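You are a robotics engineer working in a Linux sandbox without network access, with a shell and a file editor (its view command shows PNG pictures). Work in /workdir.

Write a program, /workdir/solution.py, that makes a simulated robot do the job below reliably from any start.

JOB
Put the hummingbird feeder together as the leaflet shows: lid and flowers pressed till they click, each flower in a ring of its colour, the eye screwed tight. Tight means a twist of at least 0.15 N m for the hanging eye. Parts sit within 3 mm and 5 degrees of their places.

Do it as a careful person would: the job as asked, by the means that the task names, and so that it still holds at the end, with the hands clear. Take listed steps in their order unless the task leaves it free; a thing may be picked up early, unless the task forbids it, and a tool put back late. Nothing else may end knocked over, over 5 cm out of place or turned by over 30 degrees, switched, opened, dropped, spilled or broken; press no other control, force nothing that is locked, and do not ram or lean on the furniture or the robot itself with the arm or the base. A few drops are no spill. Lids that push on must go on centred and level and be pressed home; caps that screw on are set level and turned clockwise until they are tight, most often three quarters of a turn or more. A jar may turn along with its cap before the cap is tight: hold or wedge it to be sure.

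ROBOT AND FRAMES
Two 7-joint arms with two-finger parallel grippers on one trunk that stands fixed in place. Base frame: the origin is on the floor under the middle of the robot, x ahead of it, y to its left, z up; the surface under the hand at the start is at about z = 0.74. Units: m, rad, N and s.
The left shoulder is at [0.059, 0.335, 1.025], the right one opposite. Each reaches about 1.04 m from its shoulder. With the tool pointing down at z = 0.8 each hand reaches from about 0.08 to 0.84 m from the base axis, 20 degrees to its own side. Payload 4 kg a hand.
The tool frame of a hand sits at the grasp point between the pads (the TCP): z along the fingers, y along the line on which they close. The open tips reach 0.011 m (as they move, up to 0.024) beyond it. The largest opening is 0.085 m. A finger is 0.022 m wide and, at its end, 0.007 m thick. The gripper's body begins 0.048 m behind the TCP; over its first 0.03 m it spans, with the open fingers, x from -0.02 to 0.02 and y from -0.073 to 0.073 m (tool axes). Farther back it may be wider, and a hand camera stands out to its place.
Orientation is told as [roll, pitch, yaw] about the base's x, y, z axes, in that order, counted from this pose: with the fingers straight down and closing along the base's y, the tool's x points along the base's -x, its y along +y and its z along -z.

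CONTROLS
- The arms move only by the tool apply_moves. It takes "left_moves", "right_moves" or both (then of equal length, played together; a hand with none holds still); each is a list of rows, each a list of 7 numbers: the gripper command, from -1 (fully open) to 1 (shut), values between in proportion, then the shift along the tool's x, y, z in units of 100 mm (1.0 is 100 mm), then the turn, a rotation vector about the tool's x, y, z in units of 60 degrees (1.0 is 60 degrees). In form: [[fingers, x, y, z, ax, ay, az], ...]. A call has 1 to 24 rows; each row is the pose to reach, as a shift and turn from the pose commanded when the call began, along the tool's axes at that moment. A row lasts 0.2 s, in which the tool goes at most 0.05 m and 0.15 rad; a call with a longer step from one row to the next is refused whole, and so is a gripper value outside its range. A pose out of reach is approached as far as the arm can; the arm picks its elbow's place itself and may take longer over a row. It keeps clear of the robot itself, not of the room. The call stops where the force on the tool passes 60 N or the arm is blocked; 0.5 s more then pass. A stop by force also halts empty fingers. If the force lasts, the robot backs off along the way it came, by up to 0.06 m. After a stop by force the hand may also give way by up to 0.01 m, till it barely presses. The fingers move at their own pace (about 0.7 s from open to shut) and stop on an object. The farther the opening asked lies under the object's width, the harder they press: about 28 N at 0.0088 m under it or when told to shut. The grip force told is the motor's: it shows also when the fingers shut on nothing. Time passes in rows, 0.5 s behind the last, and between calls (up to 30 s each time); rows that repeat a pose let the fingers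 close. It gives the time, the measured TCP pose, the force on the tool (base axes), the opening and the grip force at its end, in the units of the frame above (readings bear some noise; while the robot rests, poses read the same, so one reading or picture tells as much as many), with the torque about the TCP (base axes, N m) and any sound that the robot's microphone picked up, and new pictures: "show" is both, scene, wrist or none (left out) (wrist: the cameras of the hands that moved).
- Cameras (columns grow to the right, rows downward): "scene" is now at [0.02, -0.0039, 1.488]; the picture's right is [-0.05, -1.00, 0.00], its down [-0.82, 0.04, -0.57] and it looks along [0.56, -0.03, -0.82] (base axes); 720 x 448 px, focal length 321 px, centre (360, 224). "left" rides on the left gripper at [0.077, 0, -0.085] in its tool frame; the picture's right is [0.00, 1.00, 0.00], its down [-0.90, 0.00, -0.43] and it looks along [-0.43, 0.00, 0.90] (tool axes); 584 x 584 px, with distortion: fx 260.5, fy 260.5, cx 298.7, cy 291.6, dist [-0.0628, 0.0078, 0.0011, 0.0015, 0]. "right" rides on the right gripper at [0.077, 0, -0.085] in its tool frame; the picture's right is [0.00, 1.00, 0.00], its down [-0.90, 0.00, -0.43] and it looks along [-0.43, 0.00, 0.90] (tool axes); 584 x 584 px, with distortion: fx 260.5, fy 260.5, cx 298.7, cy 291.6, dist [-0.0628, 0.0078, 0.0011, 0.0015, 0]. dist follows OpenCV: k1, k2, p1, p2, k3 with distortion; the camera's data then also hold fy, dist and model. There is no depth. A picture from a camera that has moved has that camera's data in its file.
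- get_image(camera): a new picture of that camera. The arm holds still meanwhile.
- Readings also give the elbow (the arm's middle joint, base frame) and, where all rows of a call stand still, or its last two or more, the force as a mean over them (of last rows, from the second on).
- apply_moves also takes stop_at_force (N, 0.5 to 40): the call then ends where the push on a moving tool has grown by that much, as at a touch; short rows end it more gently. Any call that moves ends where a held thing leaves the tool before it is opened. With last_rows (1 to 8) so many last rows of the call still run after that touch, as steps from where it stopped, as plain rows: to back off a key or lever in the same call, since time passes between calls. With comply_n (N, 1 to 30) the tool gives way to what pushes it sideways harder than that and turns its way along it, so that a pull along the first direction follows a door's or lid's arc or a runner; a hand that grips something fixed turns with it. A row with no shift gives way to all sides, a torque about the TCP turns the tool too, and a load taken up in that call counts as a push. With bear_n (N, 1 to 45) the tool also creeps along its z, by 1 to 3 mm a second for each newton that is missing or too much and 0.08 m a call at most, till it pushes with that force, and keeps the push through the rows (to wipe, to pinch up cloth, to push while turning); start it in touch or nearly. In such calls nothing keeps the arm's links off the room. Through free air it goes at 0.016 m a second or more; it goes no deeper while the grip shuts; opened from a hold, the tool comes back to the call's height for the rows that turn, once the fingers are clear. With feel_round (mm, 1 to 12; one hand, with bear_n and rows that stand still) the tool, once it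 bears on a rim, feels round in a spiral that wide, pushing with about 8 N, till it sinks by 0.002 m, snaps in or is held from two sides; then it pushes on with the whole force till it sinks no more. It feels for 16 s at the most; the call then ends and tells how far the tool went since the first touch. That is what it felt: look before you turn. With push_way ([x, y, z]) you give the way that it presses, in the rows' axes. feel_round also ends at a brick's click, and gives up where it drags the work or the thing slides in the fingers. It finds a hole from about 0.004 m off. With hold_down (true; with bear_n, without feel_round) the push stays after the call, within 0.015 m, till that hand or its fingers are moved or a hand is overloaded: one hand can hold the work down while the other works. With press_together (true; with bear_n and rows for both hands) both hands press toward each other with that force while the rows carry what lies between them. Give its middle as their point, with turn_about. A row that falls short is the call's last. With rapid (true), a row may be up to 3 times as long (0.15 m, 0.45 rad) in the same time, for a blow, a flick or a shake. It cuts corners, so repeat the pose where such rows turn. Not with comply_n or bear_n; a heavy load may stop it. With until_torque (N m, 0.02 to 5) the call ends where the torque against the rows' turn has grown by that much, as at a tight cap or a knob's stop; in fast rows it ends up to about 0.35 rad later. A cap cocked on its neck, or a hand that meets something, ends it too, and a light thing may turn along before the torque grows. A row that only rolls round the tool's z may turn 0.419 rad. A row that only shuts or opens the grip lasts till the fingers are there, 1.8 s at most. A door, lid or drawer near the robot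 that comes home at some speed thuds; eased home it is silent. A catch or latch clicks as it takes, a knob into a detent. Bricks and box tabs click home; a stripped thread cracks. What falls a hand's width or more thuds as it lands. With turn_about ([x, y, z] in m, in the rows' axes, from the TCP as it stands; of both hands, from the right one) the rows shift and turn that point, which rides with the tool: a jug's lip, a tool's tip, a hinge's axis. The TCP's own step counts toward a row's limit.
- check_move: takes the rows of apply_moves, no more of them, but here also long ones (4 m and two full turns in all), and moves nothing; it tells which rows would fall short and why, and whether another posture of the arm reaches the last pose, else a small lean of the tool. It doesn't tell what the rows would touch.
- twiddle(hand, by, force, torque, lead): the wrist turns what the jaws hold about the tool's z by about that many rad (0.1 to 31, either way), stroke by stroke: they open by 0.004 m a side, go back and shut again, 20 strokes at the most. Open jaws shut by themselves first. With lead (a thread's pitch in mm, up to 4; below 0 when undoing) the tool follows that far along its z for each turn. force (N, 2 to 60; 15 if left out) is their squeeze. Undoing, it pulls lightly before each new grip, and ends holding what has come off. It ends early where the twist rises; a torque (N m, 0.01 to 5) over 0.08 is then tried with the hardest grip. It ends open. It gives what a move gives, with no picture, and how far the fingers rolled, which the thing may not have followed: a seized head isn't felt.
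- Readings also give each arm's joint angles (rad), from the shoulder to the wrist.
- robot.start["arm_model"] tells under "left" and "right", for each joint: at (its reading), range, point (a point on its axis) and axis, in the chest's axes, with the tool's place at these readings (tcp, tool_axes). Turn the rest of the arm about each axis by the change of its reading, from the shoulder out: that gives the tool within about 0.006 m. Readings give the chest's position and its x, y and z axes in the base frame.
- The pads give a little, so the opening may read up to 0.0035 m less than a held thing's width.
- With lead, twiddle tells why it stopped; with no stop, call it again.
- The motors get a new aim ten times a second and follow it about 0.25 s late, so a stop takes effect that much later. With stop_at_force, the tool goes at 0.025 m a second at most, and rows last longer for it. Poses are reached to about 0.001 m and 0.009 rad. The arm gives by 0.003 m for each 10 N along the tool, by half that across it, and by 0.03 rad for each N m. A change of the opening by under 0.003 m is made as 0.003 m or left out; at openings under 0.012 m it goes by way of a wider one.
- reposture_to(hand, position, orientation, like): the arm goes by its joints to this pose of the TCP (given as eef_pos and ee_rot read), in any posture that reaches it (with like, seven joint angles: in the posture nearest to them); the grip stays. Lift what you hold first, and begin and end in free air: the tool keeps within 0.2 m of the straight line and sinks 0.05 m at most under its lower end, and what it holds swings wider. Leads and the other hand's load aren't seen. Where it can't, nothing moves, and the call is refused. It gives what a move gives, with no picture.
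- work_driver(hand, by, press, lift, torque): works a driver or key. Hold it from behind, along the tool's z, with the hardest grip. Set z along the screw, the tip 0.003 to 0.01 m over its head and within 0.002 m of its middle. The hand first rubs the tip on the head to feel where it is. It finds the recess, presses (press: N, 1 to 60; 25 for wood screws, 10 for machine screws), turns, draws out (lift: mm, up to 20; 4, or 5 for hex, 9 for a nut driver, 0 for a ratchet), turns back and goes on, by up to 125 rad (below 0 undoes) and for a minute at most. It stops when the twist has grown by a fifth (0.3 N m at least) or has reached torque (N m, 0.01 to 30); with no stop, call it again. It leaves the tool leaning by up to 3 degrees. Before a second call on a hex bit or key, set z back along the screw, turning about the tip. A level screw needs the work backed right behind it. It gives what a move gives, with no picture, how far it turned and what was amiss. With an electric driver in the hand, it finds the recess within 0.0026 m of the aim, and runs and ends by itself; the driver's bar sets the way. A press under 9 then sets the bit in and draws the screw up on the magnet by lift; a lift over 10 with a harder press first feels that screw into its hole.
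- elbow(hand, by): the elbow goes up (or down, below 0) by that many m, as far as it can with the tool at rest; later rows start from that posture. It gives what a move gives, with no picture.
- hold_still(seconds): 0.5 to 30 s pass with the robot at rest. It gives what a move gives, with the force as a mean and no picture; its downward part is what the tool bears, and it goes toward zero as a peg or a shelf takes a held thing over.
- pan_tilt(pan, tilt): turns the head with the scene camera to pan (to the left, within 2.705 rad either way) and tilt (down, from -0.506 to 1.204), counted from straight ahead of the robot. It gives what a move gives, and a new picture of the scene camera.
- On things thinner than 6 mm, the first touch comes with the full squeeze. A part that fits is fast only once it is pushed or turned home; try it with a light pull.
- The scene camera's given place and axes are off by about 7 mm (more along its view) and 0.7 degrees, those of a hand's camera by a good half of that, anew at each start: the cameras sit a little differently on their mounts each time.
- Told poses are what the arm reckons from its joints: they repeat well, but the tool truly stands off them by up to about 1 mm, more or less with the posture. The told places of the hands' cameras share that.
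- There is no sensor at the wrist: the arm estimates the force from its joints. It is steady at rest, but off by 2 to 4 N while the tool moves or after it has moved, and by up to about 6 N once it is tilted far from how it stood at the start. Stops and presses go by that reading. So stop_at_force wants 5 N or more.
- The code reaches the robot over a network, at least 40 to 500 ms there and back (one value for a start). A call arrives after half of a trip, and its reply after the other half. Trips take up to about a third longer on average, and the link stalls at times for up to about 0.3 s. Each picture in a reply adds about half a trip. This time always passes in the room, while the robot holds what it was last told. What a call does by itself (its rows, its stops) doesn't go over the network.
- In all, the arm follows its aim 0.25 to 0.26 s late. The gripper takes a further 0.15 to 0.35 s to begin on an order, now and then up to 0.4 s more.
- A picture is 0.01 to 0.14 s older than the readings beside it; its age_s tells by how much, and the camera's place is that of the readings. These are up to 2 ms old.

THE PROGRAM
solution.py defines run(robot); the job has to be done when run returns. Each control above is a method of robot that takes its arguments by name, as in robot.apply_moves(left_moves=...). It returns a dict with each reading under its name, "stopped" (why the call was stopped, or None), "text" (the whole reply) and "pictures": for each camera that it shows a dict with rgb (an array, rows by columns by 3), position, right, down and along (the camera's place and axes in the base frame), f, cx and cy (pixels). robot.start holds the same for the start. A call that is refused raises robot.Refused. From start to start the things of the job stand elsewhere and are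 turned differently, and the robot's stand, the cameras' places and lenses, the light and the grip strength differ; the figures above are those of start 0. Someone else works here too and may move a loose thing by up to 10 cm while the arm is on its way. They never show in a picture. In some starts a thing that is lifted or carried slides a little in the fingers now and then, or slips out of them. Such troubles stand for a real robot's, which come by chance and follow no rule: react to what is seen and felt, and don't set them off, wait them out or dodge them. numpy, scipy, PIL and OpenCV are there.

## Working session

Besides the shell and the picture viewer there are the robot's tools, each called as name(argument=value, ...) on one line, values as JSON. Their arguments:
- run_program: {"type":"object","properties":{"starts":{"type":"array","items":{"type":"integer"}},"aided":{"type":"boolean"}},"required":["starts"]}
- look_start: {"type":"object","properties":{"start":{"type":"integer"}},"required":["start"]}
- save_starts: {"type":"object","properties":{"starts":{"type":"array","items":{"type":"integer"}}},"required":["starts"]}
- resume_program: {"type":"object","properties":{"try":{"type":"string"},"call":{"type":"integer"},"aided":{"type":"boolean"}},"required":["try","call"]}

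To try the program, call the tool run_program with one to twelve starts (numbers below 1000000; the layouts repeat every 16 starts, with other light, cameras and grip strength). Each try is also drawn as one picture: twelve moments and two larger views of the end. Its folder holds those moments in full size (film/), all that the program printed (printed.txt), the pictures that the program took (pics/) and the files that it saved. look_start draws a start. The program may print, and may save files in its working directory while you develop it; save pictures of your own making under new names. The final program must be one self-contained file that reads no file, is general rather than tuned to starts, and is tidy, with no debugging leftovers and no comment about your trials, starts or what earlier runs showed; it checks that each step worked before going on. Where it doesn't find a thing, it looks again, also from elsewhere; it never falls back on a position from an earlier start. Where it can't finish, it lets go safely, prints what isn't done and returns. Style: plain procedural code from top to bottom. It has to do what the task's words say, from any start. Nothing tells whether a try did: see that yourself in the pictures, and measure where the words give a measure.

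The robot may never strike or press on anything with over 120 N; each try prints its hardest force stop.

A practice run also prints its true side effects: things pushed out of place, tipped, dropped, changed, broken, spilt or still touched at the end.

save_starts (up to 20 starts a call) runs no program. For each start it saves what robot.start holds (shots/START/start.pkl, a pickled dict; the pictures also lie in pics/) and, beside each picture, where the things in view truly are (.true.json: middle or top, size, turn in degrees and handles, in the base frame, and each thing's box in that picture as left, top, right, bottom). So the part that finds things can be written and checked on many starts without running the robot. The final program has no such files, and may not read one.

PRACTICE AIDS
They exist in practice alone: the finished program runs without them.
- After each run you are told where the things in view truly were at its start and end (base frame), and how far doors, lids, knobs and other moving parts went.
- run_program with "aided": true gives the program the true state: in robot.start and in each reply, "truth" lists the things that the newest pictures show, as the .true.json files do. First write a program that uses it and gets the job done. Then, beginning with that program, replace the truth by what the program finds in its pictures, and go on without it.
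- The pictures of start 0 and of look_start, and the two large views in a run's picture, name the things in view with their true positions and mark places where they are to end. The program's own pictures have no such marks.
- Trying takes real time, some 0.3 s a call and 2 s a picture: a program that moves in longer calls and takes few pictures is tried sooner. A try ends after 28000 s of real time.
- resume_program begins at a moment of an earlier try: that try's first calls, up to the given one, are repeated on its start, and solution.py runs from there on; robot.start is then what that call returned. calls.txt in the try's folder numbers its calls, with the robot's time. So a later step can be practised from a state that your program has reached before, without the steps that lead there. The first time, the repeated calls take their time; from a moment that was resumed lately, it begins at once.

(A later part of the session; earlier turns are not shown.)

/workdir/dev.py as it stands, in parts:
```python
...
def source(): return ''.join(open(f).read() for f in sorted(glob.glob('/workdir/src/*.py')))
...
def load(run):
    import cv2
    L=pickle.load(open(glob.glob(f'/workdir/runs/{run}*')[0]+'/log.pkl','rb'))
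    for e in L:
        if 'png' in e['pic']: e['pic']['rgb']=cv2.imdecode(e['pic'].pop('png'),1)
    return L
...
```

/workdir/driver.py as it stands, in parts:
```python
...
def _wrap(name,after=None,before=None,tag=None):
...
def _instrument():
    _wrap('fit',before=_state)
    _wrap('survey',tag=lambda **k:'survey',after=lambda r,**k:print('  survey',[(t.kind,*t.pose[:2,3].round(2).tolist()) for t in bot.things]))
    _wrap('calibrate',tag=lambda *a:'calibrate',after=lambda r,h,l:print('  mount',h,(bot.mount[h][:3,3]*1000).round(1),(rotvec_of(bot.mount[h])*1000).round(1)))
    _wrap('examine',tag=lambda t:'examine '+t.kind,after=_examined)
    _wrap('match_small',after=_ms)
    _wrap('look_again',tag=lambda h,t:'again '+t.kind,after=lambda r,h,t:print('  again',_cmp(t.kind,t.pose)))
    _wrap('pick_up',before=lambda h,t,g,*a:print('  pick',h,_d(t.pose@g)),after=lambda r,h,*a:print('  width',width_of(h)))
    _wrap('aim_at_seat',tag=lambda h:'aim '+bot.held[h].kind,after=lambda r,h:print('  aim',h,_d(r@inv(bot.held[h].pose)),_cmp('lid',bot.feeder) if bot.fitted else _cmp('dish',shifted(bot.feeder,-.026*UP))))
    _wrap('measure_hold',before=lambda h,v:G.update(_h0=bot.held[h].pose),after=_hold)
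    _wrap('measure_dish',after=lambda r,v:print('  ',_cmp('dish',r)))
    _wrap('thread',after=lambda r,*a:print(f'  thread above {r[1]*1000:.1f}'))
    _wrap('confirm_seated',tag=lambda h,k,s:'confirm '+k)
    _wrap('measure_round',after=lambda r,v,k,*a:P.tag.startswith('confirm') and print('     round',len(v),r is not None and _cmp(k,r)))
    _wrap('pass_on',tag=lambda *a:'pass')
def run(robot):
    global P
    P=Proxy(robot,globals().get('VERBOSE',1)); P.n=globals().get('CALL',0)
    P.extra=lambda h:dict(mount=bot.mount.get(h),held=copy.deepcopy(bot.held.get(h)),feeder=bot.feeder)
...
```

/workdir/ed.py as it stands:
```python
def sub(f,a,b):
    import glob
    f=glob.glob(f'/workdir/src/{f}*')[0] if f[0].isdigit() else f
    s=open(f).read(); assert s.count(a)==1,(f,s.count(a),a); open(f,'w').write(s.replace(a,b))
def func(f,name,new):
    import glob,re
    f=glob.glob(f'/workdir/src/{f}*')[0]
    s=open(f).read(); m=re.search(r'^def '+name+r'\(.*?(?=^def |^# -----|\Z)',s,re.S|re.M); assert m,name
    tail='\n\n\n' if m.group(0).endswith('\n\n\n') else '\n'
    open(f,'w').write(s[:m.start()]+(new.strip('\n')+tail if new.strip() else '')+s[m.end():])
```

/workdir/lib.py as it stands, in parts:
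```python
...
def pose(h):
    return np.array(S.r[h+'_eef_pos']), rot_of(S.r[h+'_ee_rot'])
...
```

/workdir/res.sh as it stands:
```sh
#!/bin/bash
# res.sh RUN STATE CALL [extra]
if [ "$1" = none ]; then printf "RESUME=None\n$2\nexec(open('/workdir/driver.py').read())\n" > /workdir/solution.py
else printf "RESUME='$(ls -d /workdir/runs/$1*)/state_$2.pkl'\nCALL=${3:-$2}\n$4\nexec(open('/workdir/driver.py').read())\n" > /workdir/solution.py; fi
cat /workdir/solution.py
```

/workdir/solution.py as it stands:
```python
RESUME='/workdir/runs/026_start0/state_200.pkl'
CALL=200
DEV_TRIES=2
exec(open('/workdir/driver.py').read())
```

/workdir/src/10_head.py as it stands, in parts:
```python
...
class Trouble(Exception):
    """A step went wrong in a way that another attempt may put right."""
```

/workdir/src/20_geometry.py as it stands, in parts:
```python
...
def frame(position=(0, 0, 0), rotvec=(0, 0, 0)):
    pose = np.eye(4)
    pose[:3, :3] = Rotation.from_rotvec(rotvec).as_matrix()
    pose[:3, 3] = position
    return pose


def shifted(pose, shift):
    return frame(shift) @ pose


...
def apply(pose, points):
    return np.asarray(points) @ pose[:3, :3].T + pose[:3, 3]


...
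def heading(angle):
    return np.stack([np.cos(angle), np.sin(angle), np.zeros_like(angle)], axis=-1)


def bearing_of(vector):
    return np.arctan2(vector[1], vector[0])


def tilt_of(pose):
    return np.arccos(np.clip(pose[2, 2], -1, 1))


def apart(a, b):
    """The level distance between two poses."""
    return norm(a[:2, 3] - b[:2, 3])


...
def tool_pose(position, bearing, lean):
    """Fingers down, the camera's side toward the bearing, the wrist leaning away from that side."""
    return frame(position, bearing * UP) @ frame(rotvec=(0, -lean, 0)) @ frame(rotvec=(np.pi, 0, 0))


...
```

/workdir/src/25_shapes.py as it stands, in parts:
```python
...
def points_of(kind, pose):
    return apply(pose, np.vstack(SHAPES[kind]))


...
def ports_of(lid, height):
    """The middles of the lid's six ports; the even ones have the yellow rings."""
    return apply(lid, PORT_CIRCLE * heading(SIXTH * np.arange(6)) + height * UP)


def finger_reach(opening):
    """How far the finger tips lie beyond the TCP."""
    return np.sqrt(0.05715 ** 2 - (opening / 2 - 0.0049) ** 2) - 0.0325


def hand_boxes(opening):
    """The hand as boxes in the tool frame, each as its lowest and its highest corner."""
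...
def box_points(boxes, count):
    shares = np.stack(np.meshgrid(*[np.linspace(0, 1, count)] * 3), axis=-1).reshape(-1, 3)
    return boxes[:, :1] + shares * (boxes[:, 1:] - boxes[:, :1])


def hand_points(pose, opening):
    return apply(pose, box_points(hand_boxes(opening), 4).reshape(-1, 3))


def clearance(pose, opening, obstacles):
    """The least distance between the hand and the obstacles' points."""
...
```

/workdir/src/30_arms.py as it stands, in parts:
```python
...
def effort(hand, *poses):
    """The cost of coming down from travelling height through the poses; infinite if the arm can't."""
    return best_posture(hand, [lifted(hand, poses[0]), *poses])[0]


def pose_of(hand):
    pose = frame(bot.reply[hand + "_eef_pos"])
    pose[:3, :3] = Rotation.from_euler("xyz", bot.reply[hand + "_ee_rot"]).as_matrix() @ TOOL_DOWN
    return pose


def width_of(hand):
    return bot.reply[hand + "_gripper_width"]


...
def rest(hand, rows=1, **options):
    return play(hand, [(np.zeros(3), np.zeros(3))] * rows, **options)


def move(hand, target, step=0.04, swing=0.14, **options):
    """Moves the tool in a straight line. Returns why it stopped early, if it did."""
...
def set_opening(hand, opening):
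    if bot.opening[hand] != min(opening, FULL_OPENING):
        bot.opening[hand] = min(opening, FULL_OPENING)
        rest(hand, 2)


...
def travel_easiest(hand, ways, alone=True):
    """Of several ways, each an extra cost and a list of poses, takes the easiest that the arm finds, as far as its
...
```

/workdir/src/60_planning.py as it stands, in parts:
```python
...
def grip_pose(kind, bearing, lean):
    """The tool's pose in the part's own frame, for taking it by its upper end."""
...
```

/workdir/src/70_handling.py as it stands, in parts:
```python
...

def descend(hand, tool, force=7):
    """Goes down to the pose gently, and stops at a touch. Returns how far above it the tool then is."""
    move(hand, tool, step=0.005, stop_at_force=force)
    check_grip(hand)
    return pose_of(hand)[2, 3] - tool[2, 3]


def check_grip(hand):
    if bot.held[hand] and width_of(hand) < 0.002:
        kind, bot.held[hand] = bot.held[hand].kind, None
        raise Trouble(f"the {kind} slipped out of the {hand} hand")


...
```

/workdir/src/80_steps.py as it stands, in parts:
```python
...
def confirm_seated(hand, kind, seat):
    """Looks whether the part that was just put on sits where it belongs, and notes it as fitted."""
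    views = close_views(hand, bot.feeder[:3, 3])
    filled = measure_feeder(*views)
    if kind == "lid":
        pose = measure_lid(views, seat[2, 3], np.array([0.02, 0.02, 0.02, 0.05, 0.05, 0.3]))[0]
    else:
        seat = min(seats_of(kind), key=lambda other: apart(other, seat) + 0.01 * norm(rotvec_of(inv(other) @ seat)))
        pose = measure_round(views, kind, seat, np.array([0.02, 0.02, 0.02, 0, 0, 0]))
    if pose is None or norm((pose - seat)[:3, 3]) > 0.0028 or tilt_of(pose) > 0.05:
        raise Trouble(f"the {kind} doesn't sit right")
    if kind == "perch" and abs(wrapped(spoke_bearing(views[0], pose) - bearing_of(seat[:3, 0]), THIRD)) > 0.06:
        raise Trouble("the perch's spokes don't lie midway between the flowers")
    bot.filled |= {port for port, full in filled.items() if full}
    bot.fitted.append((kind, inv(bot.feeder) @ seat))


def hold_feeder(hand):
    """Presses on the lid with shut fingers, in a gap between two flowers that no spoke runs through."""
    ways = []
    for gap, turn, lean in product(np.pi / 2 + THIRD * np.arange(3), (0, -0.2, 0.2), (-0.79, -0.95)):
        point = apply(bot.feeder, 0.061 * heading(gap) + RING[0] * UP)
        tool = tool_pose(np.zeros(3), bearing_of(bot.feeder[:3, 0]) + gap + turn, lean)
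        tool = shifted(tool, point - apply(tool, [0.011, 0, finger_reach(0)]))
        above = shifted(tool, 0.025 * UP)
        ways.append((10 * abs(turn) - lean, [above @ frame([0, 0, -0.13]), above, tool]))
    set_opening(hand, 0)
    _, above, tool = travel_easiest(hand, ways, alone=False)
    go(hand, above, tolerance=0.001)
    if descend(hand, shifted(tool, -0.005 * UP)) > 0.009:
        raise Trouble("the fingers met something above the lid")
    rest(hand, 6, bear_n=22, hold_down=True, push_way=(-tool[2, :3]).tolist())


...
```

```bash
cd /workdir && cut -c1-250 runs/027*/printed.txt | grep -v "match" | head -64; python t_ports.py 027
```

```text
== #200 t=467 yellow flower
  examine True yellow flower at [0.658  0.3127 0.7525] tilt 0 turn 0.0 | err [-1.  -0.3  0.5] true tilt 0 yaw 57.0
  pick left b0 l0
  again yellow flower at [0.6583 0.3126 0.7525] tilt 0 turn 0.0 | err [-0.7 -0.4  0.5] true tilt 0 yaw 57.0
  width 0.0257
  held yellow flower at [0.4293 0.0059 0.8942] tilt 0 turn -0.1 | err [-1.7  0.9  0.2] true tilt 1 yaw 56.0 moved [-0.3  0.6  0. ]
  aim left b0 l0 lid at [0.5067 0.0038 0.778 ] tilt 0 turn -0.1 | err [-1.3  0.8  0. ] true tilt 0 yaw 120.0
    #228 527.4 apply l p [0.5574, 0.0038, 0.8038] F [-2.1, -0.7, 2.1] w 0.0257 27.9 {'stop_at_force': 7} stopped in row 6 (left hand): FORCE 
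  thread above 1.1
    #229 529.2 apply l p [0.5583, 0.003, 0.802] F [-3.0, 0.4, 1.8] w 0.0257 27.6 {'stop_at_force': 18} stopped in row 5 (left hand): FORCE {'heard': 'snap'}
     round 2 yellow flower at [0.5588 0.0037 0.7771] tilt 0 turn -0.8 | err [-1.2  0.7  0.1] true tilt 0 yaw 56.0
The yellow flower is in place.
== #238 t=547 white flower
  examine True white flower at [0.6183 0.1861 0.7525] tilt 0 turn 0.0 | err [-1.7  0.1  0.5] true tilt 0 yaw -42.0
  pick left b15 l20
  again white flower at [0.6182 0.1859 0.7525] tilt 0 turn 0.0 | err [-1.8 -0.1  0.5] true tilt 0 yaw -42.0
  width 0.0257
  held white flower at [ 0.445  -0.011   0.8917] tilt 0 turn -0.5 | err [-1.   1.  -0.3] true tilt 0 yaw -42.0 moved [-0.4  0.6  0. ]
  aim left b14 l20 lid at [0.5087 0.0043 0.778 ] tilt 0 turn -0.8 | err [-1.3  0.3  0. ] true tilt 0 yaw 119.0
    #267 606.3 apply l p [0.4541, 0.0032, 0.8062] F [-3.7, 1.2, 1.8] w 0.0257 27.7 {'stop_at_force': 7} stopped in row 6 (left hand): FORCE 
  thread above 1.1
    #268 608.0 apply l p [0.4541, 0.0027, 0.8051] F [-4.8, 1.0, 0.4] w 0.0257 27.0 {'stop_at_force': 18} stopped in row 4 (left hand): FORCE {'heard': 'snap'}
     round 2 white flower at [0.4592 0.0049 0.7776] tilt 0 turn -0.7 | err [-1.8  0.9  0.6] true tilt 0 yaw -43.0
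The white flower is in place.
== #277 t=628 white flower
  examine True white flower at [ 0.7421 -0.1602  0.7525] tilt 0 turn 0.0 | err [ 0.1 -0.2  0.5] true tilt 0 yaw -108.0
  pick right b-15 l38
  again white flower at [ 0.7417 -0.1604  0.7525] tilt 0 turn 0.0 | err [-0.3 -0.4  0.5] true tilt 0 yaw -108.0
  width 0.026
  held white flower at [ 0.5366 -0.1     0.8916] tilt 0 turn 119.4 | err [ 0.6 -1.  -0.4] true tilt 1 yaw 11.0 moved [ 1.3 -1.7  0. ]
  aim right b104 l38 lid at [0.5105 0.0034 0.778 ] tilt 0 turn -0.6 | err [-0.5 -0.6  0. ] true tilt 0 yaw 119.0
    #306 698.5 apply r p [0.5362, -0.0492, 0.8061] F [2.1, 0.5, 0.5] w 0.026 27.9 {'stop_at_force': 7} stopped in row 6 (right hand): FORCE 
  thread above 1.3
    #307 700.3 apply r p [0.5362, -0.0498, 0.8046] F [1.6, 0.3, 0.2] w 0.026 27.6 {'stop_at_force': 18} stopped in row 5 (right hand): FORCE {'heard': 'snap'}
     round 2 white flower at [ 0.5342 -0.0408  0.7773] tilt 0 turn 118.9 | err [ 0.2 -0.8  0.3] true tilt 0 yaw 12.0
The white flower is in place.
== #316 t=714 white flower
  examine True white flower at [0.5689 0.2584 0.7525] tilt 0 turn 0.0 | err [-1.1  0.4  0.5] true tilt 0 yaw 76.0
  pick left b-75 l38
  again white flower at [0.569  0.2582 0.7525] tilt 0 turn 0.0 | err [-1.   0.2  0.5] true tilt 0 yaw 76.0
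  width 0.0257
  held white flower at [0.5388 0.1051 0.8912] tilt 0 turn -31.3 | err [-1.2  1.1 -0.8] true tilt 0 yaw 44.0 moved [-0.7 -0.5  0. ]
  aim left b-106 l38 lid at [0.5089 0.0038 0.778 ] tilt 0 turn -1.3 | err [-1.1 -0.2  0. ] true tilt 0 yaw 119.0
    #347 784.1 apply l p [0.5388, 0.0577, 0.8057] F [0.6, -0.8, 2.8] w 0.0257 28.3 {'stop_at_force': 7} stopped in row 6 (left hand): FORCE 
  thread above 0.8
    #348 785.8 apply l p [0.5395, 0.0581, 0.8044] F [0.7, -0.2, 2.0] w 0.0257 27.8 {'stop_at_force': 18} stopped in row 4 (left hand): FORCE {'heard': 'snap'}
     round 2 white flower at [0.5352 0.0466 0.7783] tilt 0 turn -31.6 | err [-1.8  0.6  1.3] true tilt 0 yaw 44.0
The white flower is in place.
== #357 t=799 perch
  examine True perch at [ 0.5555 -0.2923  0.747 ] tilt 0 turn 16.7 | err [-0.5 -0.3  1. ] true tilt 0 yaw -13.0
  pick right b-43 l38
  again perch at [ 0.5555 -0.2916  0.747 ] tilt 0 turn 16.7 | err [-0.5  0.4  1. ] true tilt 0 yaw -13.0
  width 0.0387
  held perch at [0.4189 0.0584 0.8996] tilt 0 turn 28.6 | err [-0.1 -0.6  0.6] true tilt 0 yaw -1.0 moved [-0.5 -0.1 -0. ]
  aim right b-31 l38 lid at [0.511  0.0029 0.778 ] tilt 0 turn -1.5 | err [ 1.  -0.1  0. ] true tilt 0 yaw 119.0
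    #388 869.6 apply r p [0.5033, 0.0082, 0.803] F [-0.1, 0.3, -1.5] w 0.0387 27.6 {'stop_at_force': 7} stopped in row 6 (right hand): FORCE 
  thread above -0.3
     round 2 perch at [0.5112 0.0027 0.7837] tilt 0 turn 28.5 | err [-0.8 -0.3  1.7] true tilt 0 yaw -1.0
The perch is in place.
== #397 t=891 spacer
  examine True spacer at [0.7186 0.0391 0.7575] tilt 0 turn 0.0 | err [-1.4  0.1  0.5] true tilt 0 yaw -150.0
  pick left b15 l38
  again spacer at [0.7182 0.0396 0.7575] tilt 0 turn 0.0 | err [-1.8  0.6  0.5] true tilt 0 yaw -150.0
  width 0.017
3 aim yellow flower  0.85/0.95/0.25 0.82/0.97/0.25 0.97/0.47/1.00 0.82/0.94/0.25 0.96/0.40/0.83 0.81/0.92/0.21 {0: 0, 1: 0, 2: 1, 3: 0, 4: 1, 5: 0}
4 confirm yellow flower  0.96/0.44/0.92 0.90/0.93/0.33 0.97/0.55/0.62 0.90/0.95/0.38 0.97/0.48/0.67 0.84/0.92/0.38 {5: 0, 0: 1, 1: 0, 2: 1, 3: 0, 4: 1}
5 confirm yellow flower  0.97/0.45/0.92 0.74/0.96/0.25 0.97/0.49/1.00 0.67/0.94/0.21 0.96/0.42/0.88 0.81/0.92/0.25 {0: 1, 1: 0, 2: 1, 3: 0, 4: 1, 5: 0}
9 aim white flower  0.98/0.49/0.96 0.89/0.97/0.29 0.97/0.47/1.00 0.69/0.96/0.00 0.96/0.45/0.96 0.79/0.93/0.29 {0: 1, 1: 0, 2: 1, 3: 0, 4: 1, 5: 0}
10 confirm white flower  0.97/0.51/0.67 0.83/0.92/0.38 0.96/0.45/0.92 0.97/0.55/0.67 0.97/0.55/0.62 0.88/0.95/0.38 {0: 1, 1: 0, 2: 1, 3: 1, 4: 1, 5: 0}
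11 confirm white flower  0.97/0.50/1.00 0.77/0.96/0.25 0.97/0.70/1.00 0.97/0.53/1.00 0.96/0.44/0.88 0.79/0.91/0.25 {0: 1, 1: 0, 2: 1, 3: 1, 4: 1, 5: 0}
15 aim white flower  0.98/0.56/0.92 0.98/0.56/1.00 0.98/0.48/1.00 0.89/0.97/0.33 0.98/0.49/1.00 0.92/0.96/0.38 {5: 0, 0: 1, 1: 1, 2: 1, 3: 0, 4: 1}
16 confirm white flower  0.99/0.51/0.79 0.99/0.56/1.00 0.98/0.52/1.00 0.98/0.55/1.00 0.99/0.52/0.92 0.90/0.97/0.38 {5: 0, 0: 1, 1: 1, 2: 1, 3: 1, 4: 1}
17 confirm white flower  0.98/0.42/1.00 0.99/0.52/0.96 0.98/0.45/0.96 0.99/0.44/0.96 0.98/0.45/0.92 0.89/0.98/0.21 {5: 0, 0: 1, 1: 1, 2: 1, 3: 1, 4: 1}
21 aim white flower  0.96/0.48/0.79 0.84/0.91/0.29 0.96/0.41/0.83 0.97/0.52/0.83 0.96/0.58/0.62 0.97/0.56/0.71 {0: 1, 1: 0, 2: 1, 3: 1, 4: 1, 5: 1}
22 confirm white flower  0.97/0.54/0.71 0.97/0.55/0.88 0.96/0.46/0.88 0.97/0.53/0.75 0.97/0.56/0.62 0.98/0.63/0.71 {0: 1, 1: 1, 2: 1, 3: 1, 4: 1, 5: 1}
23 confirm white flower  0.97/0.47/1.00 0.97/0.52/1.00 0.97/0.48/1.00 0.97/0.53/1.00 0.96/0.44/0.92 0.97/0.50/0.88 {0: 1, 1: 1, 2: 1, 3: 1, 4: 1, 5: 1}
27 aim perch  0.98/0.54/0.92 0.98/0.53/0.96 0.98/0.41/1.00 0.98/0.43/0.96 0.98/0.43/0.83 0.98/0.56/0.88 {0: 1, 1: 1, 2: 1, 3: 1, 4: 1, 5: 1}
28 confirm perch  0.99/0.51/0.92 0.99/0.60/1.00 0.98/0.50/0.96 0.98/0.54/1.00 0.98/0.53/0.96 0.99/0.58/1.00 {5: 1, 0: 1, 1: 1, 2: 1, 3: 1, 4: 1}
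29 confirm perch  0.98/0.48/1.00 0.99/0.53/1.00 0.98/0.48/0.96 0.98/0.52/1.00 0.98/0.46/0.96 0.99/0.53/0.96 {0: 1, 1: 1, 2: 1, 3: 1, 4: 1, 5: 1}
33 aim spacer  0.96/0.51/0.83 0.98/0.57/0.92 0.96/0.50/0.92 0.97/0.56/1.00 0.96/0.47/0.88 0.97/0.59/0.88 {0: 1, 1: 1, 2: 1, 3: 1, 4: 1, 5: 1}
34 confirm spacer  0.96/0.44/0.67 0.96/0.51/0.96 0.94/0.46/0.88 0.96/0.52/0.67 0.96/0.49/0.62 0.96/0.58/0.79 {0: 1, 1: 1, 2: 1, 3: 1, 4: 1, 5: 1}
35 confirm spacer  0.97/0.48/0.92 0.97/0.53/1.00 0.97/0.47/1.00 0.97/0.52/1.00 0.96/0.41/0.88 0.97/0.49/0.92 {0: 1, 1: 1, 2: 1, 3: 1, 4: 1, 5: 1}
```

View /workdir/pics/a.png

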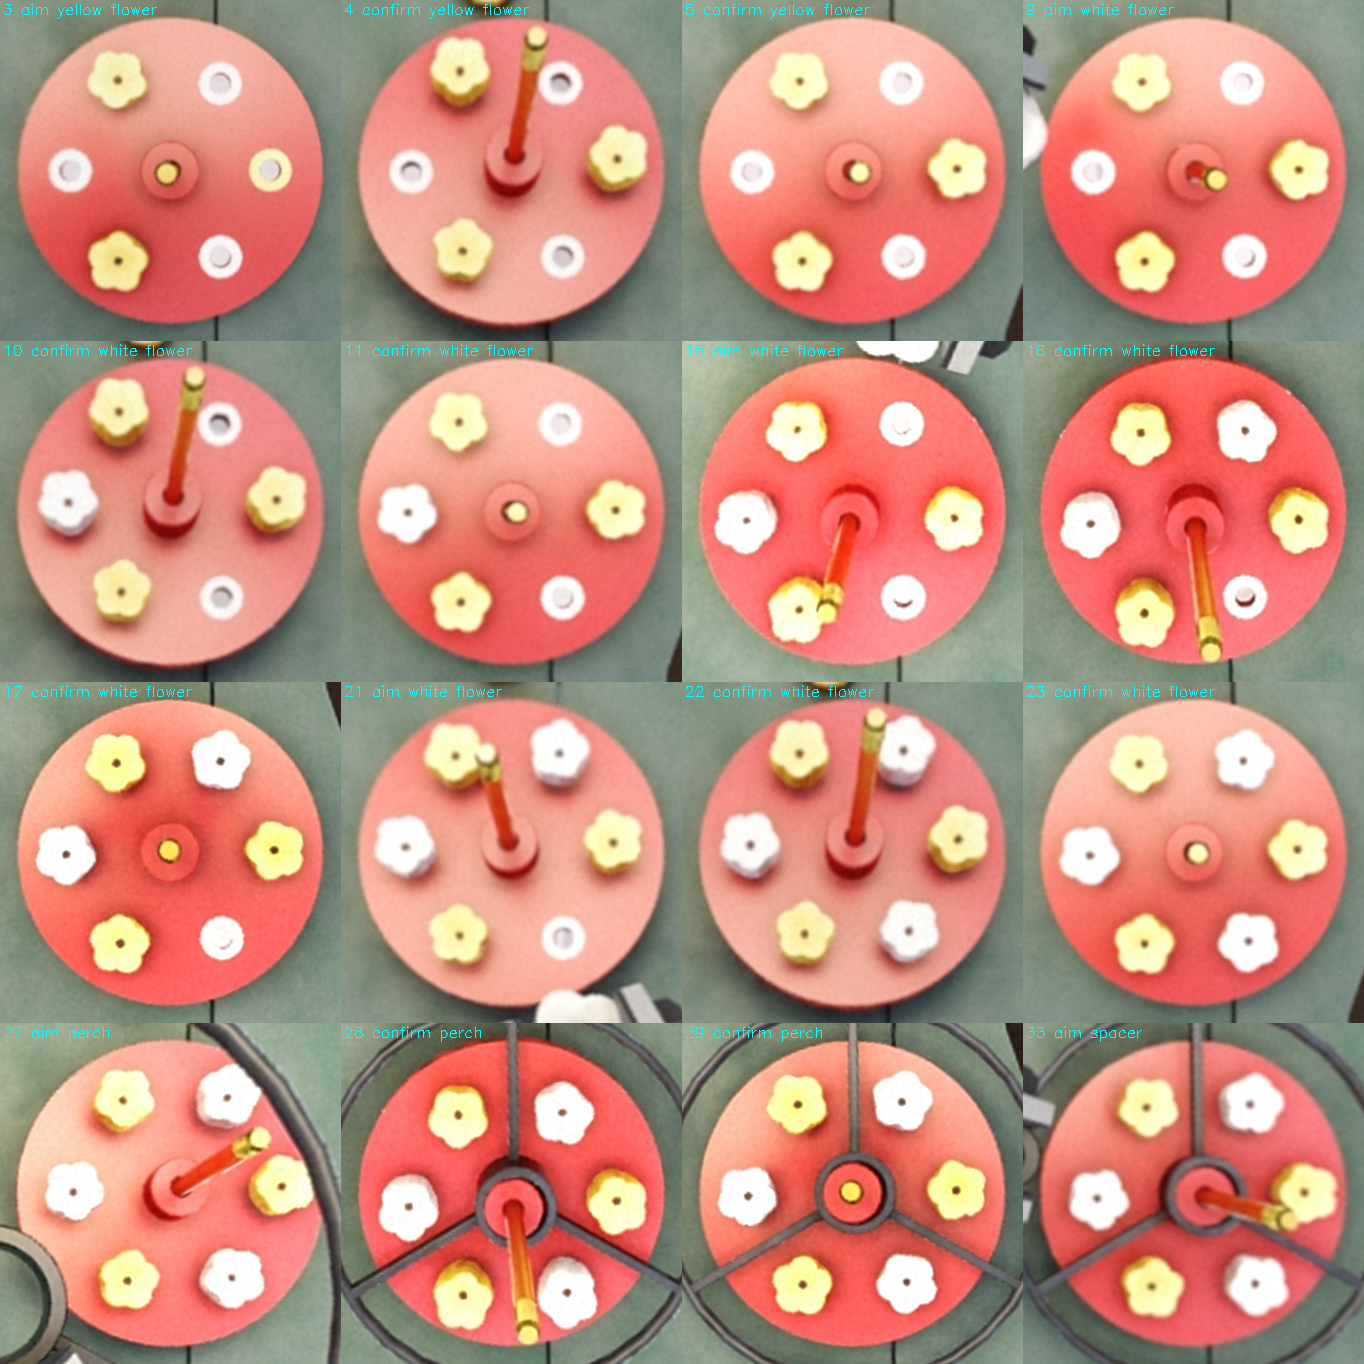

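```bash
cd /workdir && python - <<'E'
from ed import *
sub('80','if pose is None or norm((pose - seat)[:3, 3]) > 0.0028 or tilt_of(pose) > 0.05:','if pose is None or apart(pose, seat) > 0.0035 or abs(pose[2, 3] - seat[2, 3]) > 0.006 or tilt_of(pose) > 0.05:')
E
./res.sh 027 397 397 "DEV_TRIES=1"
```

```text
RESUME='/workdir/runs/027_start0/state_397.pkl'
CALL=397
DEV_TRIES=1
exec(open('/workdir/driver.py').read())
```

resume_program(try="027_start0", call=397, aided=true)

```text
start 0: the program ran to its end; ended at 1195 s after 137 calls; force stops 0; side effects: none; picture: runs/028_start0/film.png
truly, at the start (base frame, m): feeder dish middle [0.507, 0.003, 0.8], turned -112.0 degrees; perch ring middle [0.556, -0.292, 0.746], turned -13.0 degrees; spacer tube middle [0.72, 0.039, 0.757], turned -150.0 degrees; ant moat middle [0.758, -0.244, 0.752], turned 132.0 degrees; red feeder lid middle [0.423, 0.205, 0.752], turned -12.0 degrees; yellow feeder flower middle [0.707, -0.045, 0.752], turned -5.0 degrees; white feeder flower middle [0.62, 0.186, 0.752], turned -42.0 degrees; yellow feeder flower middle [0.652, -0.054, 0.752], turned 109.0 degrees; white feeder flower middle [0.57, 0.258, 0.752], turned 76.0 degrees; yellow feeder flower middle [0.659, 0.313, 0.752], turned 57.0 degrees; white feeder flower middle [0.742, -0.16, 0.752], turned -108.0 degrees; hanging eye middle [0.501, -0.127, 0.749], turned -176.0 degrees; flower rack middle [0.71, 0.17, 0.748], turned -90.0 degrees; thumb nut middle [0.6, -0.5, 0.747], turned -90.0 degrees; leaflet middle [0.929, -0.04, 0.873], turned -90.0 degrees
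truly, at the end (base frame, m): feeder dish middle [0.509, 0.005, 0.8], turned -111.0 degrees; perch ring middle [0.511, 0.005, 0.782], turned 2.0 degrees; ant moat middle [0.51, 0.004, 0.837], turned 133.0 degrees; red feeder lid middle [0.509, 0.005, 0.778], turned 121.0 degrees; yellow feeder flower middle [0.483, 0.048, 0.777], turned -63.0 degrees; white feeder flower middle [0.459, 0.004, 0.777], turned -41.0 degrees; yellow feeder flower middle [0.485, -0.039, 0.777], turned -175.0 degrees; white feeder flower middle [0.533, 0.049, 0.777], turned 47.0 degrees; yellow feeder flower middle [0.559, 0.006, 0.777], turned 58.0 degrees; white feeder flower middle [0.535, -0.038, 0.777], turned 14.0 degrees; hanging eye middle [0.321, 0.001, 0.764], turned -135.0 degrees; lamp crown middle [0.5, -0.525, 0.776], turned -90.0 degrees; thumb nut middle [0.6, -0.5, 0.747], turned -90.0 degrees
  pick left b15 l38
  again spacer at [0.7181 0.0391 0.7575] tilt 0 turn 0.0 | err [-1.9  0.1  0.5] true tilt 0 yaw -150.0
  width 0.0167
  held spacer at [ 0.409  -0.0212  0.8946] tilt 0 turn -1.6 | err [-1.   0.8  0.6] true tilt 1 yaw -147.0 moved [0.7 1.  0. ]
  aim left b13 l38 lid at [0.5091 0.0039 0.778 ] tilt 0 turn -1.6 | err [-0.9  0.9  0. ] true tilt 0 yaw 119.0
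    #428 951.1 apply l p [0.4974, -0.0002, 0.8912] F [-5.4, 1.6, 0.9] w 0.0167 27.8 {'stop_at_force': 7} stopped in row 5 (left hand): FORCE 
  thread above 59.4
     round 2 spacer at [0.5093 0.0045 0.8113] tilt 0 turn -1.6 | err [-0.7  1.5  3.3] true tilt 0 yaw -148.0
The spacer is in place.
== #437 t=972 moat
     match moat 1.041 tilt 0 z 0.7410
  examine True moat at [ 0.7581 -0.2443  0.752 ] tilt 0 turn 0.0 | err [ 0.1 -0.3  0. ] true tilt 0 yaw 132.0
  pick right b-15 l38
  again moat at [ 0.7571 -0.244   0.752 ] tilt 0 turn 0.0 | err [-0.9 -0.   0. ] true tilt 0 yaw 132.0
  width 0.0555
  held moat at [0.4054 0.0331 0.9017] tilt 0 turn -1.6 | err [-0.6 -0.9 -0.3] true tilt 0 yaw 130.0 moved [ 0.7 -1.1  0. ]
  aim right b-16 l38 lid at [0.5111 0.0027 0.778 ] tilt 0 turn -1.5 | err [ 1.1 -0.3  0. ] true tilt 0 yaw 119.0
    #468 1031.5 apply r p [0.5039, 0.0063, 0.8896] F [0.5, 0.5, -2.5] w 0.0555 28.3 {'stop_at_force': 7} stopped in row 4 (right hand): FORCE 
    #469 1050.9 apply r p [0.5018, 0.0062, 0.8545] F [1.7, 0.8, 5.3] w 0.0555 27.8 {'bear_n': 8, 'feel_round': 4}  {'the right tool went since the first touch': [-0.0005, -0.0001, -0.0006]}
  thread above -0.6
     round 2 moat at [0.511  0.0028 0.8384] tilt 0 turn 1.4 | err [-0.  -1.2  1.4] true tilt 0 yaw 133.0
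The moat is in place.
== #479 t=1073 eye
     match eye 0.874 tilt 108 z 0.7400
  examine True eye at [ 0.5005 -0.1286  0.75  ] tilt 108 turn -175.2 | err [-0.5 -1.6  1. ] true tilt 108 yaw -176.0
  pick right b-85 l0
  again eye at [ 0.5006 -0.1282  0.75  ] tilt 108 turn -175.2 | err [-0.4 -1.2  1. ] true tilt 108 yaw -176.0
  width 0.026
  held eye at [0.433  0.0024 0.8947] tilt 0 turn -178.6 | err [-1.   0.4 -1.3] true tilt 0 yaw -179.0 moved [0. 0. 0.]
  aim left b1 l0 lid at [0.5091 0.0046 0.778 ] tilt 0 turn 1.2 | err [-1.9  0.6  0. ] true tilt 0 yaw 121.0
  thread above -1.0
While fitting the eye: the right arm finds no way there.
    #529 1181.8 apply l p [0.3202, 0.0004, 0.7874] F [-2.1, -0.8, 2.7] w 0.0056 26.5 {'stop_at_force': 6} stopped in row 12 (left hand): FORCE 
cpu 7.964334676 clock 1195.0 calls 534
```

```bash
cd /workdir && cat > t_hold.py <<'E'
exec(open('dev.py').read()); exec(source())
st=pickle.load(open(glob.glob('runs/028*/state_479.pkl')[0],'rb')); vars(bot).update(st)
bot.things=[]; bot.bounds=[]
def opts(hand,gaps,turns,leans,spins,back):
    eye=shifted(bot.feeder,.09*UP)@grip_pose('eye',0,0)
    swept=np.vstack([hand_points(eye@frame(rotvec=a*UP),0.045) for a in ALL_ROUND])
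    around=np.vstack([points_of(k,bot.feeder@p) for k,p in bot.fitted if k!='lid'])
    out=[]
    for gap,turn,lean,spin in product(gaps,turns,leans,spins):
        point=apply(bot.feeder,0.061*heading(gap)+RING[0]*UP)
        tool=tool_pose(np.zeros(3),bearing_of(bot.feeder[:3,0])+gap+turn,lean)@frame(rotvec=spin*UP)
        tips=apply(tool,box_points(hand_boxes(0)[[0,3]],2).reshape(-1,3))
        tool=shifted(tool,point-tips[tips[:,2]<tips[:,2].min()+.001].mean(axis=0))
        above=shifted(tool,0.025*UP)
        e=effort(hand,above@frame([0,0,-back]),above,tool)
        if e<20: out.append((round(e,1),int(np.degrees(bearing_of(bot.feeder[:3,0])+gap))%360,turn,lean,spin,round(clearance(above,0,swept)*1000),round(clearance(tool,0,around)*1000),round(hand_points(tool,0)[:,2].min(),3)))
    return sorted(out)
for hand in HANDS:
  for xy in ((.43,-.07),(.59,.14),(.5,0),(.43,.14),(.59,-.07)):
    for yaw in range(0,120,30):
        bot.feeder=frame([*xy,.766],np.radians(yaw)*UP)
        o=opts(hand,np.pi/2+THIRD*np.arange(3),(0,-.35,.35),(-.79,-.95),(0,-.8,.8,-1.57,1.57),.1)
        g=[x for x in o if x[5]>=10 and x[6]>=3]
        print(hand,xy,yaw,len(o),[tuple(float(v) for v in x) for x in g[:2]] or o[:1])
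E
python t_hold.py
```

```text
left (0.43, -0.07) 0 21 [(0.1, 90.0, -0.35, -0.95, 0.0, 38.0, 4.0, 0.772), (0.1, 90.0, -0.35, -0.95, 0.8, 11.0, 3.0, 0.775)]
left (0.43, -0.07) 30 5 [(np.float64(2.2), 119, -0.35, -0.79, -0.8, 14, 1, np.float64(0.777))]
left (0.43, -0.07) 60 10 [(0.7, 29.0, 0.35, -0.95, -0.8, 11.0, 3.0, 0.775), (0.7, 29.0, 0.35, -0.95, 0.0, 38.0, 4.0, 0.772)]
left (0.43, -0.07) 90 30 [(0.1, 60.0, 0.0, -0.79, 0.0, 23.0, 3.0, 0.777), (0.1, 60.0, 0.35, -0.95, -0.8, 11.0, 3.0, 0.775)]
left (0.59, 0.14) 0 60 [(0.1, 90.0, 0.0, -0.95, 0.0, 42.0, 4.0, 0.772), (0.1, 90.0, 0.0, -0.95, 1.57, 10.0, 3.0, 0.767)]
left (0.59, 0.14) 30 41 [(0.1, 119.0, -0.35, -0.95, 0.0, 38.0, 4.0, 0.772), (0.1, 119.0, -0.35, -0.95, 0.8, 11.0, 3.0, 0.775)]
left (0.59, 0.14) 60 10 [(np.float64(2.2), 149, -0.35, -0.79, -0.8, 14, 1, np.float64(0.777))]
left (0.59, 0.14) 90 20 [(0.6, 60.0, 0.35, -0.95, -0.8, 11.0, 3.0, 0.775), (0.6, 60.0, 0.35, -0.95, 0.0, 38.0, 4.0, 0.772)]
left (0.5, 0) 0 45 [(0.1, 90.0, -0.35, -0.95, 0.0, 38.0, 4.0, 0.772), (0.1, 90.0, -0.35, -0.95, 0.8, 11.0, 3.0, 0.775)]
left (0.5, 0) 30 18 [(1.5, 119.0, -0.35, -0.95, 0.0, 38.0, 4.0, 0.772), (1.5, 119.0, -0.35, -0.95, 0.8, 11.0, 3.0, 0.775)]
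left (0.5, 0) 60 5 [(np.float64(1.1), 29, 0.35, -0.79, 0.8, 14, 1, np.float64(0.777))]
left (0.5, 0) 90 26 [(0.1, 60.0, 0.35, -0.95, -0.8, 11.0, 3.0, 0.775), (0.1, 60.0, 0.35, -0.95, 0.0, 38.0, 4.0, 0.772)]
left (0.43, 0.14) 0 37 [(0.3, 90.0, -0.35, -0.95, 0.0, 38.0, 4.0, 0.772), (0.3, 90.0, -0.35, -0.95, 0.8, 11.0, 3.0, 0.775)]
left (0.43, 0.14) 30 20 [(1.8, 119.0, -0.35, -0.95, 0.0, 38.0, 4.0, 0.772), (1.8, 119.0, -0.35, -0.95, 0.8, 11.0, 3.0, 0.775)]
left (0.43, 0.14) 60 10 [(np.float64(0.8), 29, 0.35, -0.79, -0.8, 0, 0, np.float64(0.777))]
left (0.43, 0.14) 90 20 [(0.1, 60.0, 0.35, -0.95, -0.8, 11.0, 3.0, 0.775), (0.1, 60.0, 0.35, -0.95, 0.0, 38.0, 4.0, 0.772)]
left (0.59, -0.07) 0 50 [(0.1, 90.0, 0.0, -0.95, 0.0, 42.0, 4.0, 0.772), (0.1, 90.0, 0.0, -0.95, 1.57, 10.0, 3.0, 0.767)]
left (0.59, -0.07) 30 29 [(0.2, 119.0, -0.35, -0.95, 0.0, 38.0, 4.0, 0.772), (0.2, 119.0, -0.35, -0.95, 0.8, 11.0, 3.0, 0.775)]
left (0.59, -0.07) 60 19 [(1.5, 149.0, 0.0, -0.79, 0.0, 23.0, 3.0, 0.777), (2.2, 149.0, 0.35, -0.95, -0.8, 11.0, 3.0, 0.775)]
left (0.59, -0.07) 90 39 [(0.1, 60.0, 0.35, -0.95, -0.8, 11.0, 3.0, 0.775), (0.1, 60.0, 0.35, -0.95, 0.0, 38.0, 4.0, 0.772)]
right (0.43, -0.07) 0 10 [(1.0, 330.0, -0.35, -0.95, 0.0, 38.0, 4.0, 0.772)]
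right (0.43, -0.07) 30 15 [(2.2, 239.0, 0.35, -0.95, 0.0, 38.0, 4.0, 0.772), (2.3, 239.0, 0.35, -0.95, -0.8, 11.0, 3.0, 0.775)]
right (0.43, -0.07) 60 30 [(0.2, 270.0, 0.35, -0.95, -0.8, 11.0, 3.0, 0.775), (0.2, 270.0, 0.35, -0.95, 0.0, 38.0, 4.0, 0.772)]
right (0.43, -0.07) 90 25 [(0.1, 299.0, -0.35, -0.95, 0.0, 38.0, 4.0, 0.772), (0.1, 299.0, -0.35, -0.95, 0.8, 11.0, 3.0, 0.775)]
right (0.59, 0.14) 0 28 [(0.8, 210.0, 0.0, -0.79, 0.0, 23.0, 3.0, 0.777), (1.3, 210.0, -0.35, -0.95, 0.0, 38.0, 4.0, 0.772)]
right (0.59, 0.14) 30 29 [(0.3, 239.0, 0.35, -0.95, -0.8, 11.0, 3.0, 0.775), (0.3, 239.0, 0.35, -0.95, 0.0, 38.0, 4.0, 0.772)]
right (0.59, 0.14) 60 49 [(0.1, 270.0, 0.0, -0.95, -1.57, 10.0, 3.0, 0.767), (0.1, 270.0, 0.0, -0.95, 0.0, 42.0, 5.0, 0.772)]
right (0.59, 0.14) 90 38 [(0.0, 299.0, -0.35, -0.95, 0.0, 38.0, 4.0, 0.772), (0.0, 299.0, -0.35, -0.95, 0.8, 11.0, 3.0, 0.775)]
right (0.5, 0) 0 5 [(np.float64(1.1), 330, -0.35, -0.79, -0.8, 14, 0, np.float64(0.777))]
right (0.5, 0) 30 18 [(1.5, 239.0, 0.35, -0.95, -0.8, 11.0, 3.0, 0.775), (1.5, 239.0, 0.35, -0.95, 0.0, 38.0, 4.0, 0.772)]
right (0.5, 0) 60 45 [(0.1, 270.0, 0.35, -0.95, -0.8, 11.0, 3.0, 0.775), (0.1, 270.0, 0.35, -0.95, 0.0, 38.0, 4.0, 0.772)]
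right (0.5, 0) 90 26 [(0.1, 299.0, -0.35, -0.95, 0.0, 38.0, 4.0, 0.772), (0.1, 299.0, -0.35, -0.95, 0.8, 11.0, 3.0, 0.775)]
right (0.43, 0.14) 0 10 [(0.7, 330.0, -0.35, -0.95, 0.0, 38.0, 4.0, 0.772)]
right (0.43, 0.14) 30 10 [(2.1, 239.0, 0.35, -0.95, -0.8, 11.0, 3.0, 0.775), (2.1, 239.0, 0.35, -0.95, 0.0, 38.0, 4.0, 0.772)]
right (0.43, 0.14) 60 28 [(0.1, 270.0, 0.35, -0.95, -0.8, 11.0, 3.0, 0.775), (0.1, 270.0, 0.35, -0.95, 0.0, 38.0, 4.0, 0.772)]
right (0.43, 0.14) 90 30 [(0.1, 299.0, -0.35, -0.95, 0.0, 38.0, 4.0, 0.772), (0.1, 299.0, -0.35, -0.95, 0.8, 11.0, 3.0, 0.775)]
right (0.59, -0.07) 0 5 [(np.float64(2.4), 210, 0.35, -0.79, 0.8, 14, 0, np.float64(0.777))]
right (0.59, -0.07) 30 35 [(0.1, 239.0, 0.35, -0.95, -0.8, 11.0, 3.0, 0.775), (0.1, 239.0, 0.35, -0.95, 0.0, 38.0, 4.0, 0.772)]
right (0.59, -0.07) 60 60 [(0.1, 270.0, 0.0, -0.95, -1.57, 10.0, 3.0, 0.767), (0.1, 270.0, 0.0, -0.95, 0.0, 42.0, 5.0, 0.772)]
right (0.59, -0.07) 90 30 [(0.3, 299.0, -0.35, -0.95, 0.0, 38.0, 4.0, 0.772), (0.3, 299.0, -0.35, -0.95, 0.8, 11.0, 3.0, 0.775)]
```

```bash
cd /workdir && python - <<'E'
from ed import *
func('80','hold_feeder','''
def hold_feeder(hand):
    """Presses the feeder onto the table with shut fingers, which come in from the side onto a flower's head."""
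    ways = []
    for top, turn in product(ports_of(bot.feeder, 0.0235), (0, -0.3, 0.3)):
        tool = tool_pose(np.zeros(3), bearing_of(top - bot.feeder[:3, 3]) + turn, -0.9)
        tool = shifted(tool, top - apply(tool, [0.011, 0, finger_reach(0)]))
        above = shifted(tool, 0.018 * UP)
        ways.append((5 * abs(turn), [above @ frame([0, 0, -0.13]), above, tool]))
    set_opening(hand, 0)
    _, above, tool = travel_easiest(hand, ways, alone=False)
    go(hand, above, tolerance=0.001)
    if descend(hand, shifted(tool, -0.005 * UP)) > 0.01:
        raise Trouble("the fingers met something above the flowers")
    rest(hand, 6, bear_n=22, hold_down=True, push_way=(-tool[2, :3]).tolist())
''')
func('70','descend','''
def descend(hand, tool, force=7):
    """Goes down to the pose gently, and stops at a touch. Returns how far above it the tool then is.
    A brush from the side also stops the tool, so it goes on for as long as it gets any farther."""
    while True:
        before = pose_of(hand)[2, 3]
        stopped = move(hand, tool, step=0.005, stop_at_force=force)
        check_grip(hand)
        above = pose_of(hand)[2, 3] - tool[2, 3]
        if not stopped or above < 0.008 or before - pose_of(hand)[2, 3] < 0.001:
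            return above
''')
sub('/workdir/driver.py',"    _wrap('pass_on',tag=lambda *a:'pass')\n","    _wrap('pass_on',tag=lambda *a:'pass')\n    _wrap('roll',after=lambda r,h,a,*x,**k:a>0 and print(f'     roll {a:.2f}',pose_of(h)[:3,3],bot.reply[h+'_ft_force'],bot.reply[h+'_ft_torque'],width_of(h),r))\n    _wrap('has_caught',after=lambda r,h:print('     caught',r))\n")
E
./res.sh 028 479 479 "DEV_TRIES=1"
```

```text
RESUME='/workdir/runs/028_start0/state_479.pkl'
CALL=479
DEV_TRIES=1
exec(open('/workdir/driver.py').read())
```

resume_program(try="028_start0", call=479, aided=true)

```text
start 0: the program ran to its end; ended at 1225 s after 63 calls; force stops 1, the hardest at 68 N; side effects: hum eye is still touched; picture: runs/029_start0/film.png
truly, at the start (base frame, m): feeder dish middle [0.507, 0.003, 0.8], turned -112.0 degrees; perch ring middle [0.556, -0.292, 0.746], turned -13.0 degrees; spacer tube middle [0.72, 0.039, 0.757], turned -150.0 degrees; ant moat middle [0.758, -0.244, 0.752], turned 132.0 degrees; red feeder lid middle [0.423, 0.205, 0.752], turned -12.0 degrees; yellow feeder flower middle [0.707, -0.045, 0.752], turned -5.0 degrees; white feeder flower middle [0.62, 0.186, 0.752], turned -42.0 degrees; yellow feeder flower middle [0.652, -0.054, 0.752], turned 109.0 degrees; white feeder flower middle [0.57, 0.258, 0.752], turned 76.0 degrees; yellow feeder flower middle [0.659, 0.313, 0.752], turned 57.0 degrees; white feeder flower middle [0.742, -0.16, 0.752], turned -108.0 degrees; hanging eye middle [0.501, -0.127, 0.749], turned -176.0 degrees; flower rack middle [0.71, 0.17, 0.748], turned -90.0 degrees; thumb nut middle [0.6, -0.5, 0.747], turned -90.0 degrees; leaflet middle [0.929, -0.04, 0.873], turned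 -90.0 degrees
truly, at the end (base frame, m): feeder dish middle [0.3, 0.421, 0.953], turned 85.0 degrees; perch ring middle [0.299, 0.421, 0.936], turned -162.0 degrees; spacer tube middle [0.3, 0.421, 0.961], turned 51.0 degrees; ant moat middle [0.3, 0.422, 0.99], turned -30.0 degrees; red feeder lid middle [0.3, 0.421, 0.931], turned -42.0 degrees; yellow feeder flower middle [0.337, 0.387, 0.93], turned 133.0 degrees; white feeder flower middle [0.348, 0.436, 0.93], turned 156.0 degrees; yellow feeder flower middle [0.311, 0.47, 0.93], turned 21.0 degrees; white feeder flower middle [0.29, 0.372, 0.93], turned -117.0 degrees; yellow feeder flower middle [0.253, 0.406, 0.93], turned -106.0 degrees; white feeder flower middle [0.263, 0.455, 0.93], turned -151.0 degrees; hanging eye middle [0.3, 0.421, 1.033], turned -160.0 degrees; lamp crown middle [0.5, -0.525, 0.776], turned -90.0 degrees; thumb nut middle [0.6, -0.5, 0.747], turned -90.0 degrees
== #479 t=1074 eye
     match eye 0.884 tilt 108 z 0.7400
  examine True eye at [ 0.5006 -0.1284  0.75  ] tilt 108 turn -175.0 | err [-0.4 -1.4  1. ] true tilt 108 yaw -176.0
  pick right b-84 l0
  again eye at [ 0.5008 -0.128   0.75  ] tilt 108 turn -175.0 | err [-0.2 -1.   1. ] true tilt 108 yaw -176.0
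  width 0.026
  held eye at [0.433  0.0021 0.8952] tilt 0 turn -178.7 | err [-1.   0.1 -1.8] true tilt 1 yaw -179.0 moved [0. 0. 0.]
  aim left b1 l0 lid at [0.5093 0.0046 0.778 ] tilt 0 turn 1.2 | err [-1.7  0.6  0. ] true tilt 0 yaw 121.0
  thread above -1.1
    #525 1174.0 apply r p [0.5423, -0.049, 0.8131] F [1.8, 0.1, 1.1] w 0.0 18.4 {'stop_at_force': 7} stopped in row 6 (right hand): FORCE 
     roll 3.14 [0.5094 0.0045 0.9031] [-1.5, -0.5, 3.3] [0.13, -0.33, -0.07] 0.0056 None
     caught False
While fitting the eye: the eye doesn't catch the thread.
    #538 1213.3 apply l p [0.3219, -0.002, 0.8964] F [-3.0, 2.6, 3.3] w 0.0059 27.6  stopped in row 4 (left hand): the force on the tool passed its limit at 68 N (the readings are from after the stop) {'stops so far': '1, the hardest at 68 N'}
While making room: the left hand was stopped: stopped in row 4 (left hand): the force on the tool passed its limit at 68 N (the readings are from after the stop); the commanded pose is now the measured one.
    #539 1214.5 apply l p [0.3215, -0.0029, 0.9086] F [-3.0, 0.3, -0.8] w 0.0059 27.3   {'stops so far': '1, the hardest at 68 N'}
    #540 1216.2 apply l p [0.3201, -0.0022, 0.9986] F [-0.8, 0.6, 0.9] w 0.0059 27.0   {'stops so far': '1, the hardest at 68 N'}
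    #541 1223.8 repos l p [0.2999, 0.4196, 1.0497] F [-2.3, -0.2, -1.7] w 0.0059 27.0   {'stops so far': '1, the hardest at 68 N'}
    #542 1225.1 apply l p [0.2996, 0.4204, 1.0498] F [-2.3, 0.3, -2.1] w 0.0059 27.1   {'stops so far': '1, the hardest at 68 N'}
cpu 3.136504848 clock 1225.1 calls 542
```

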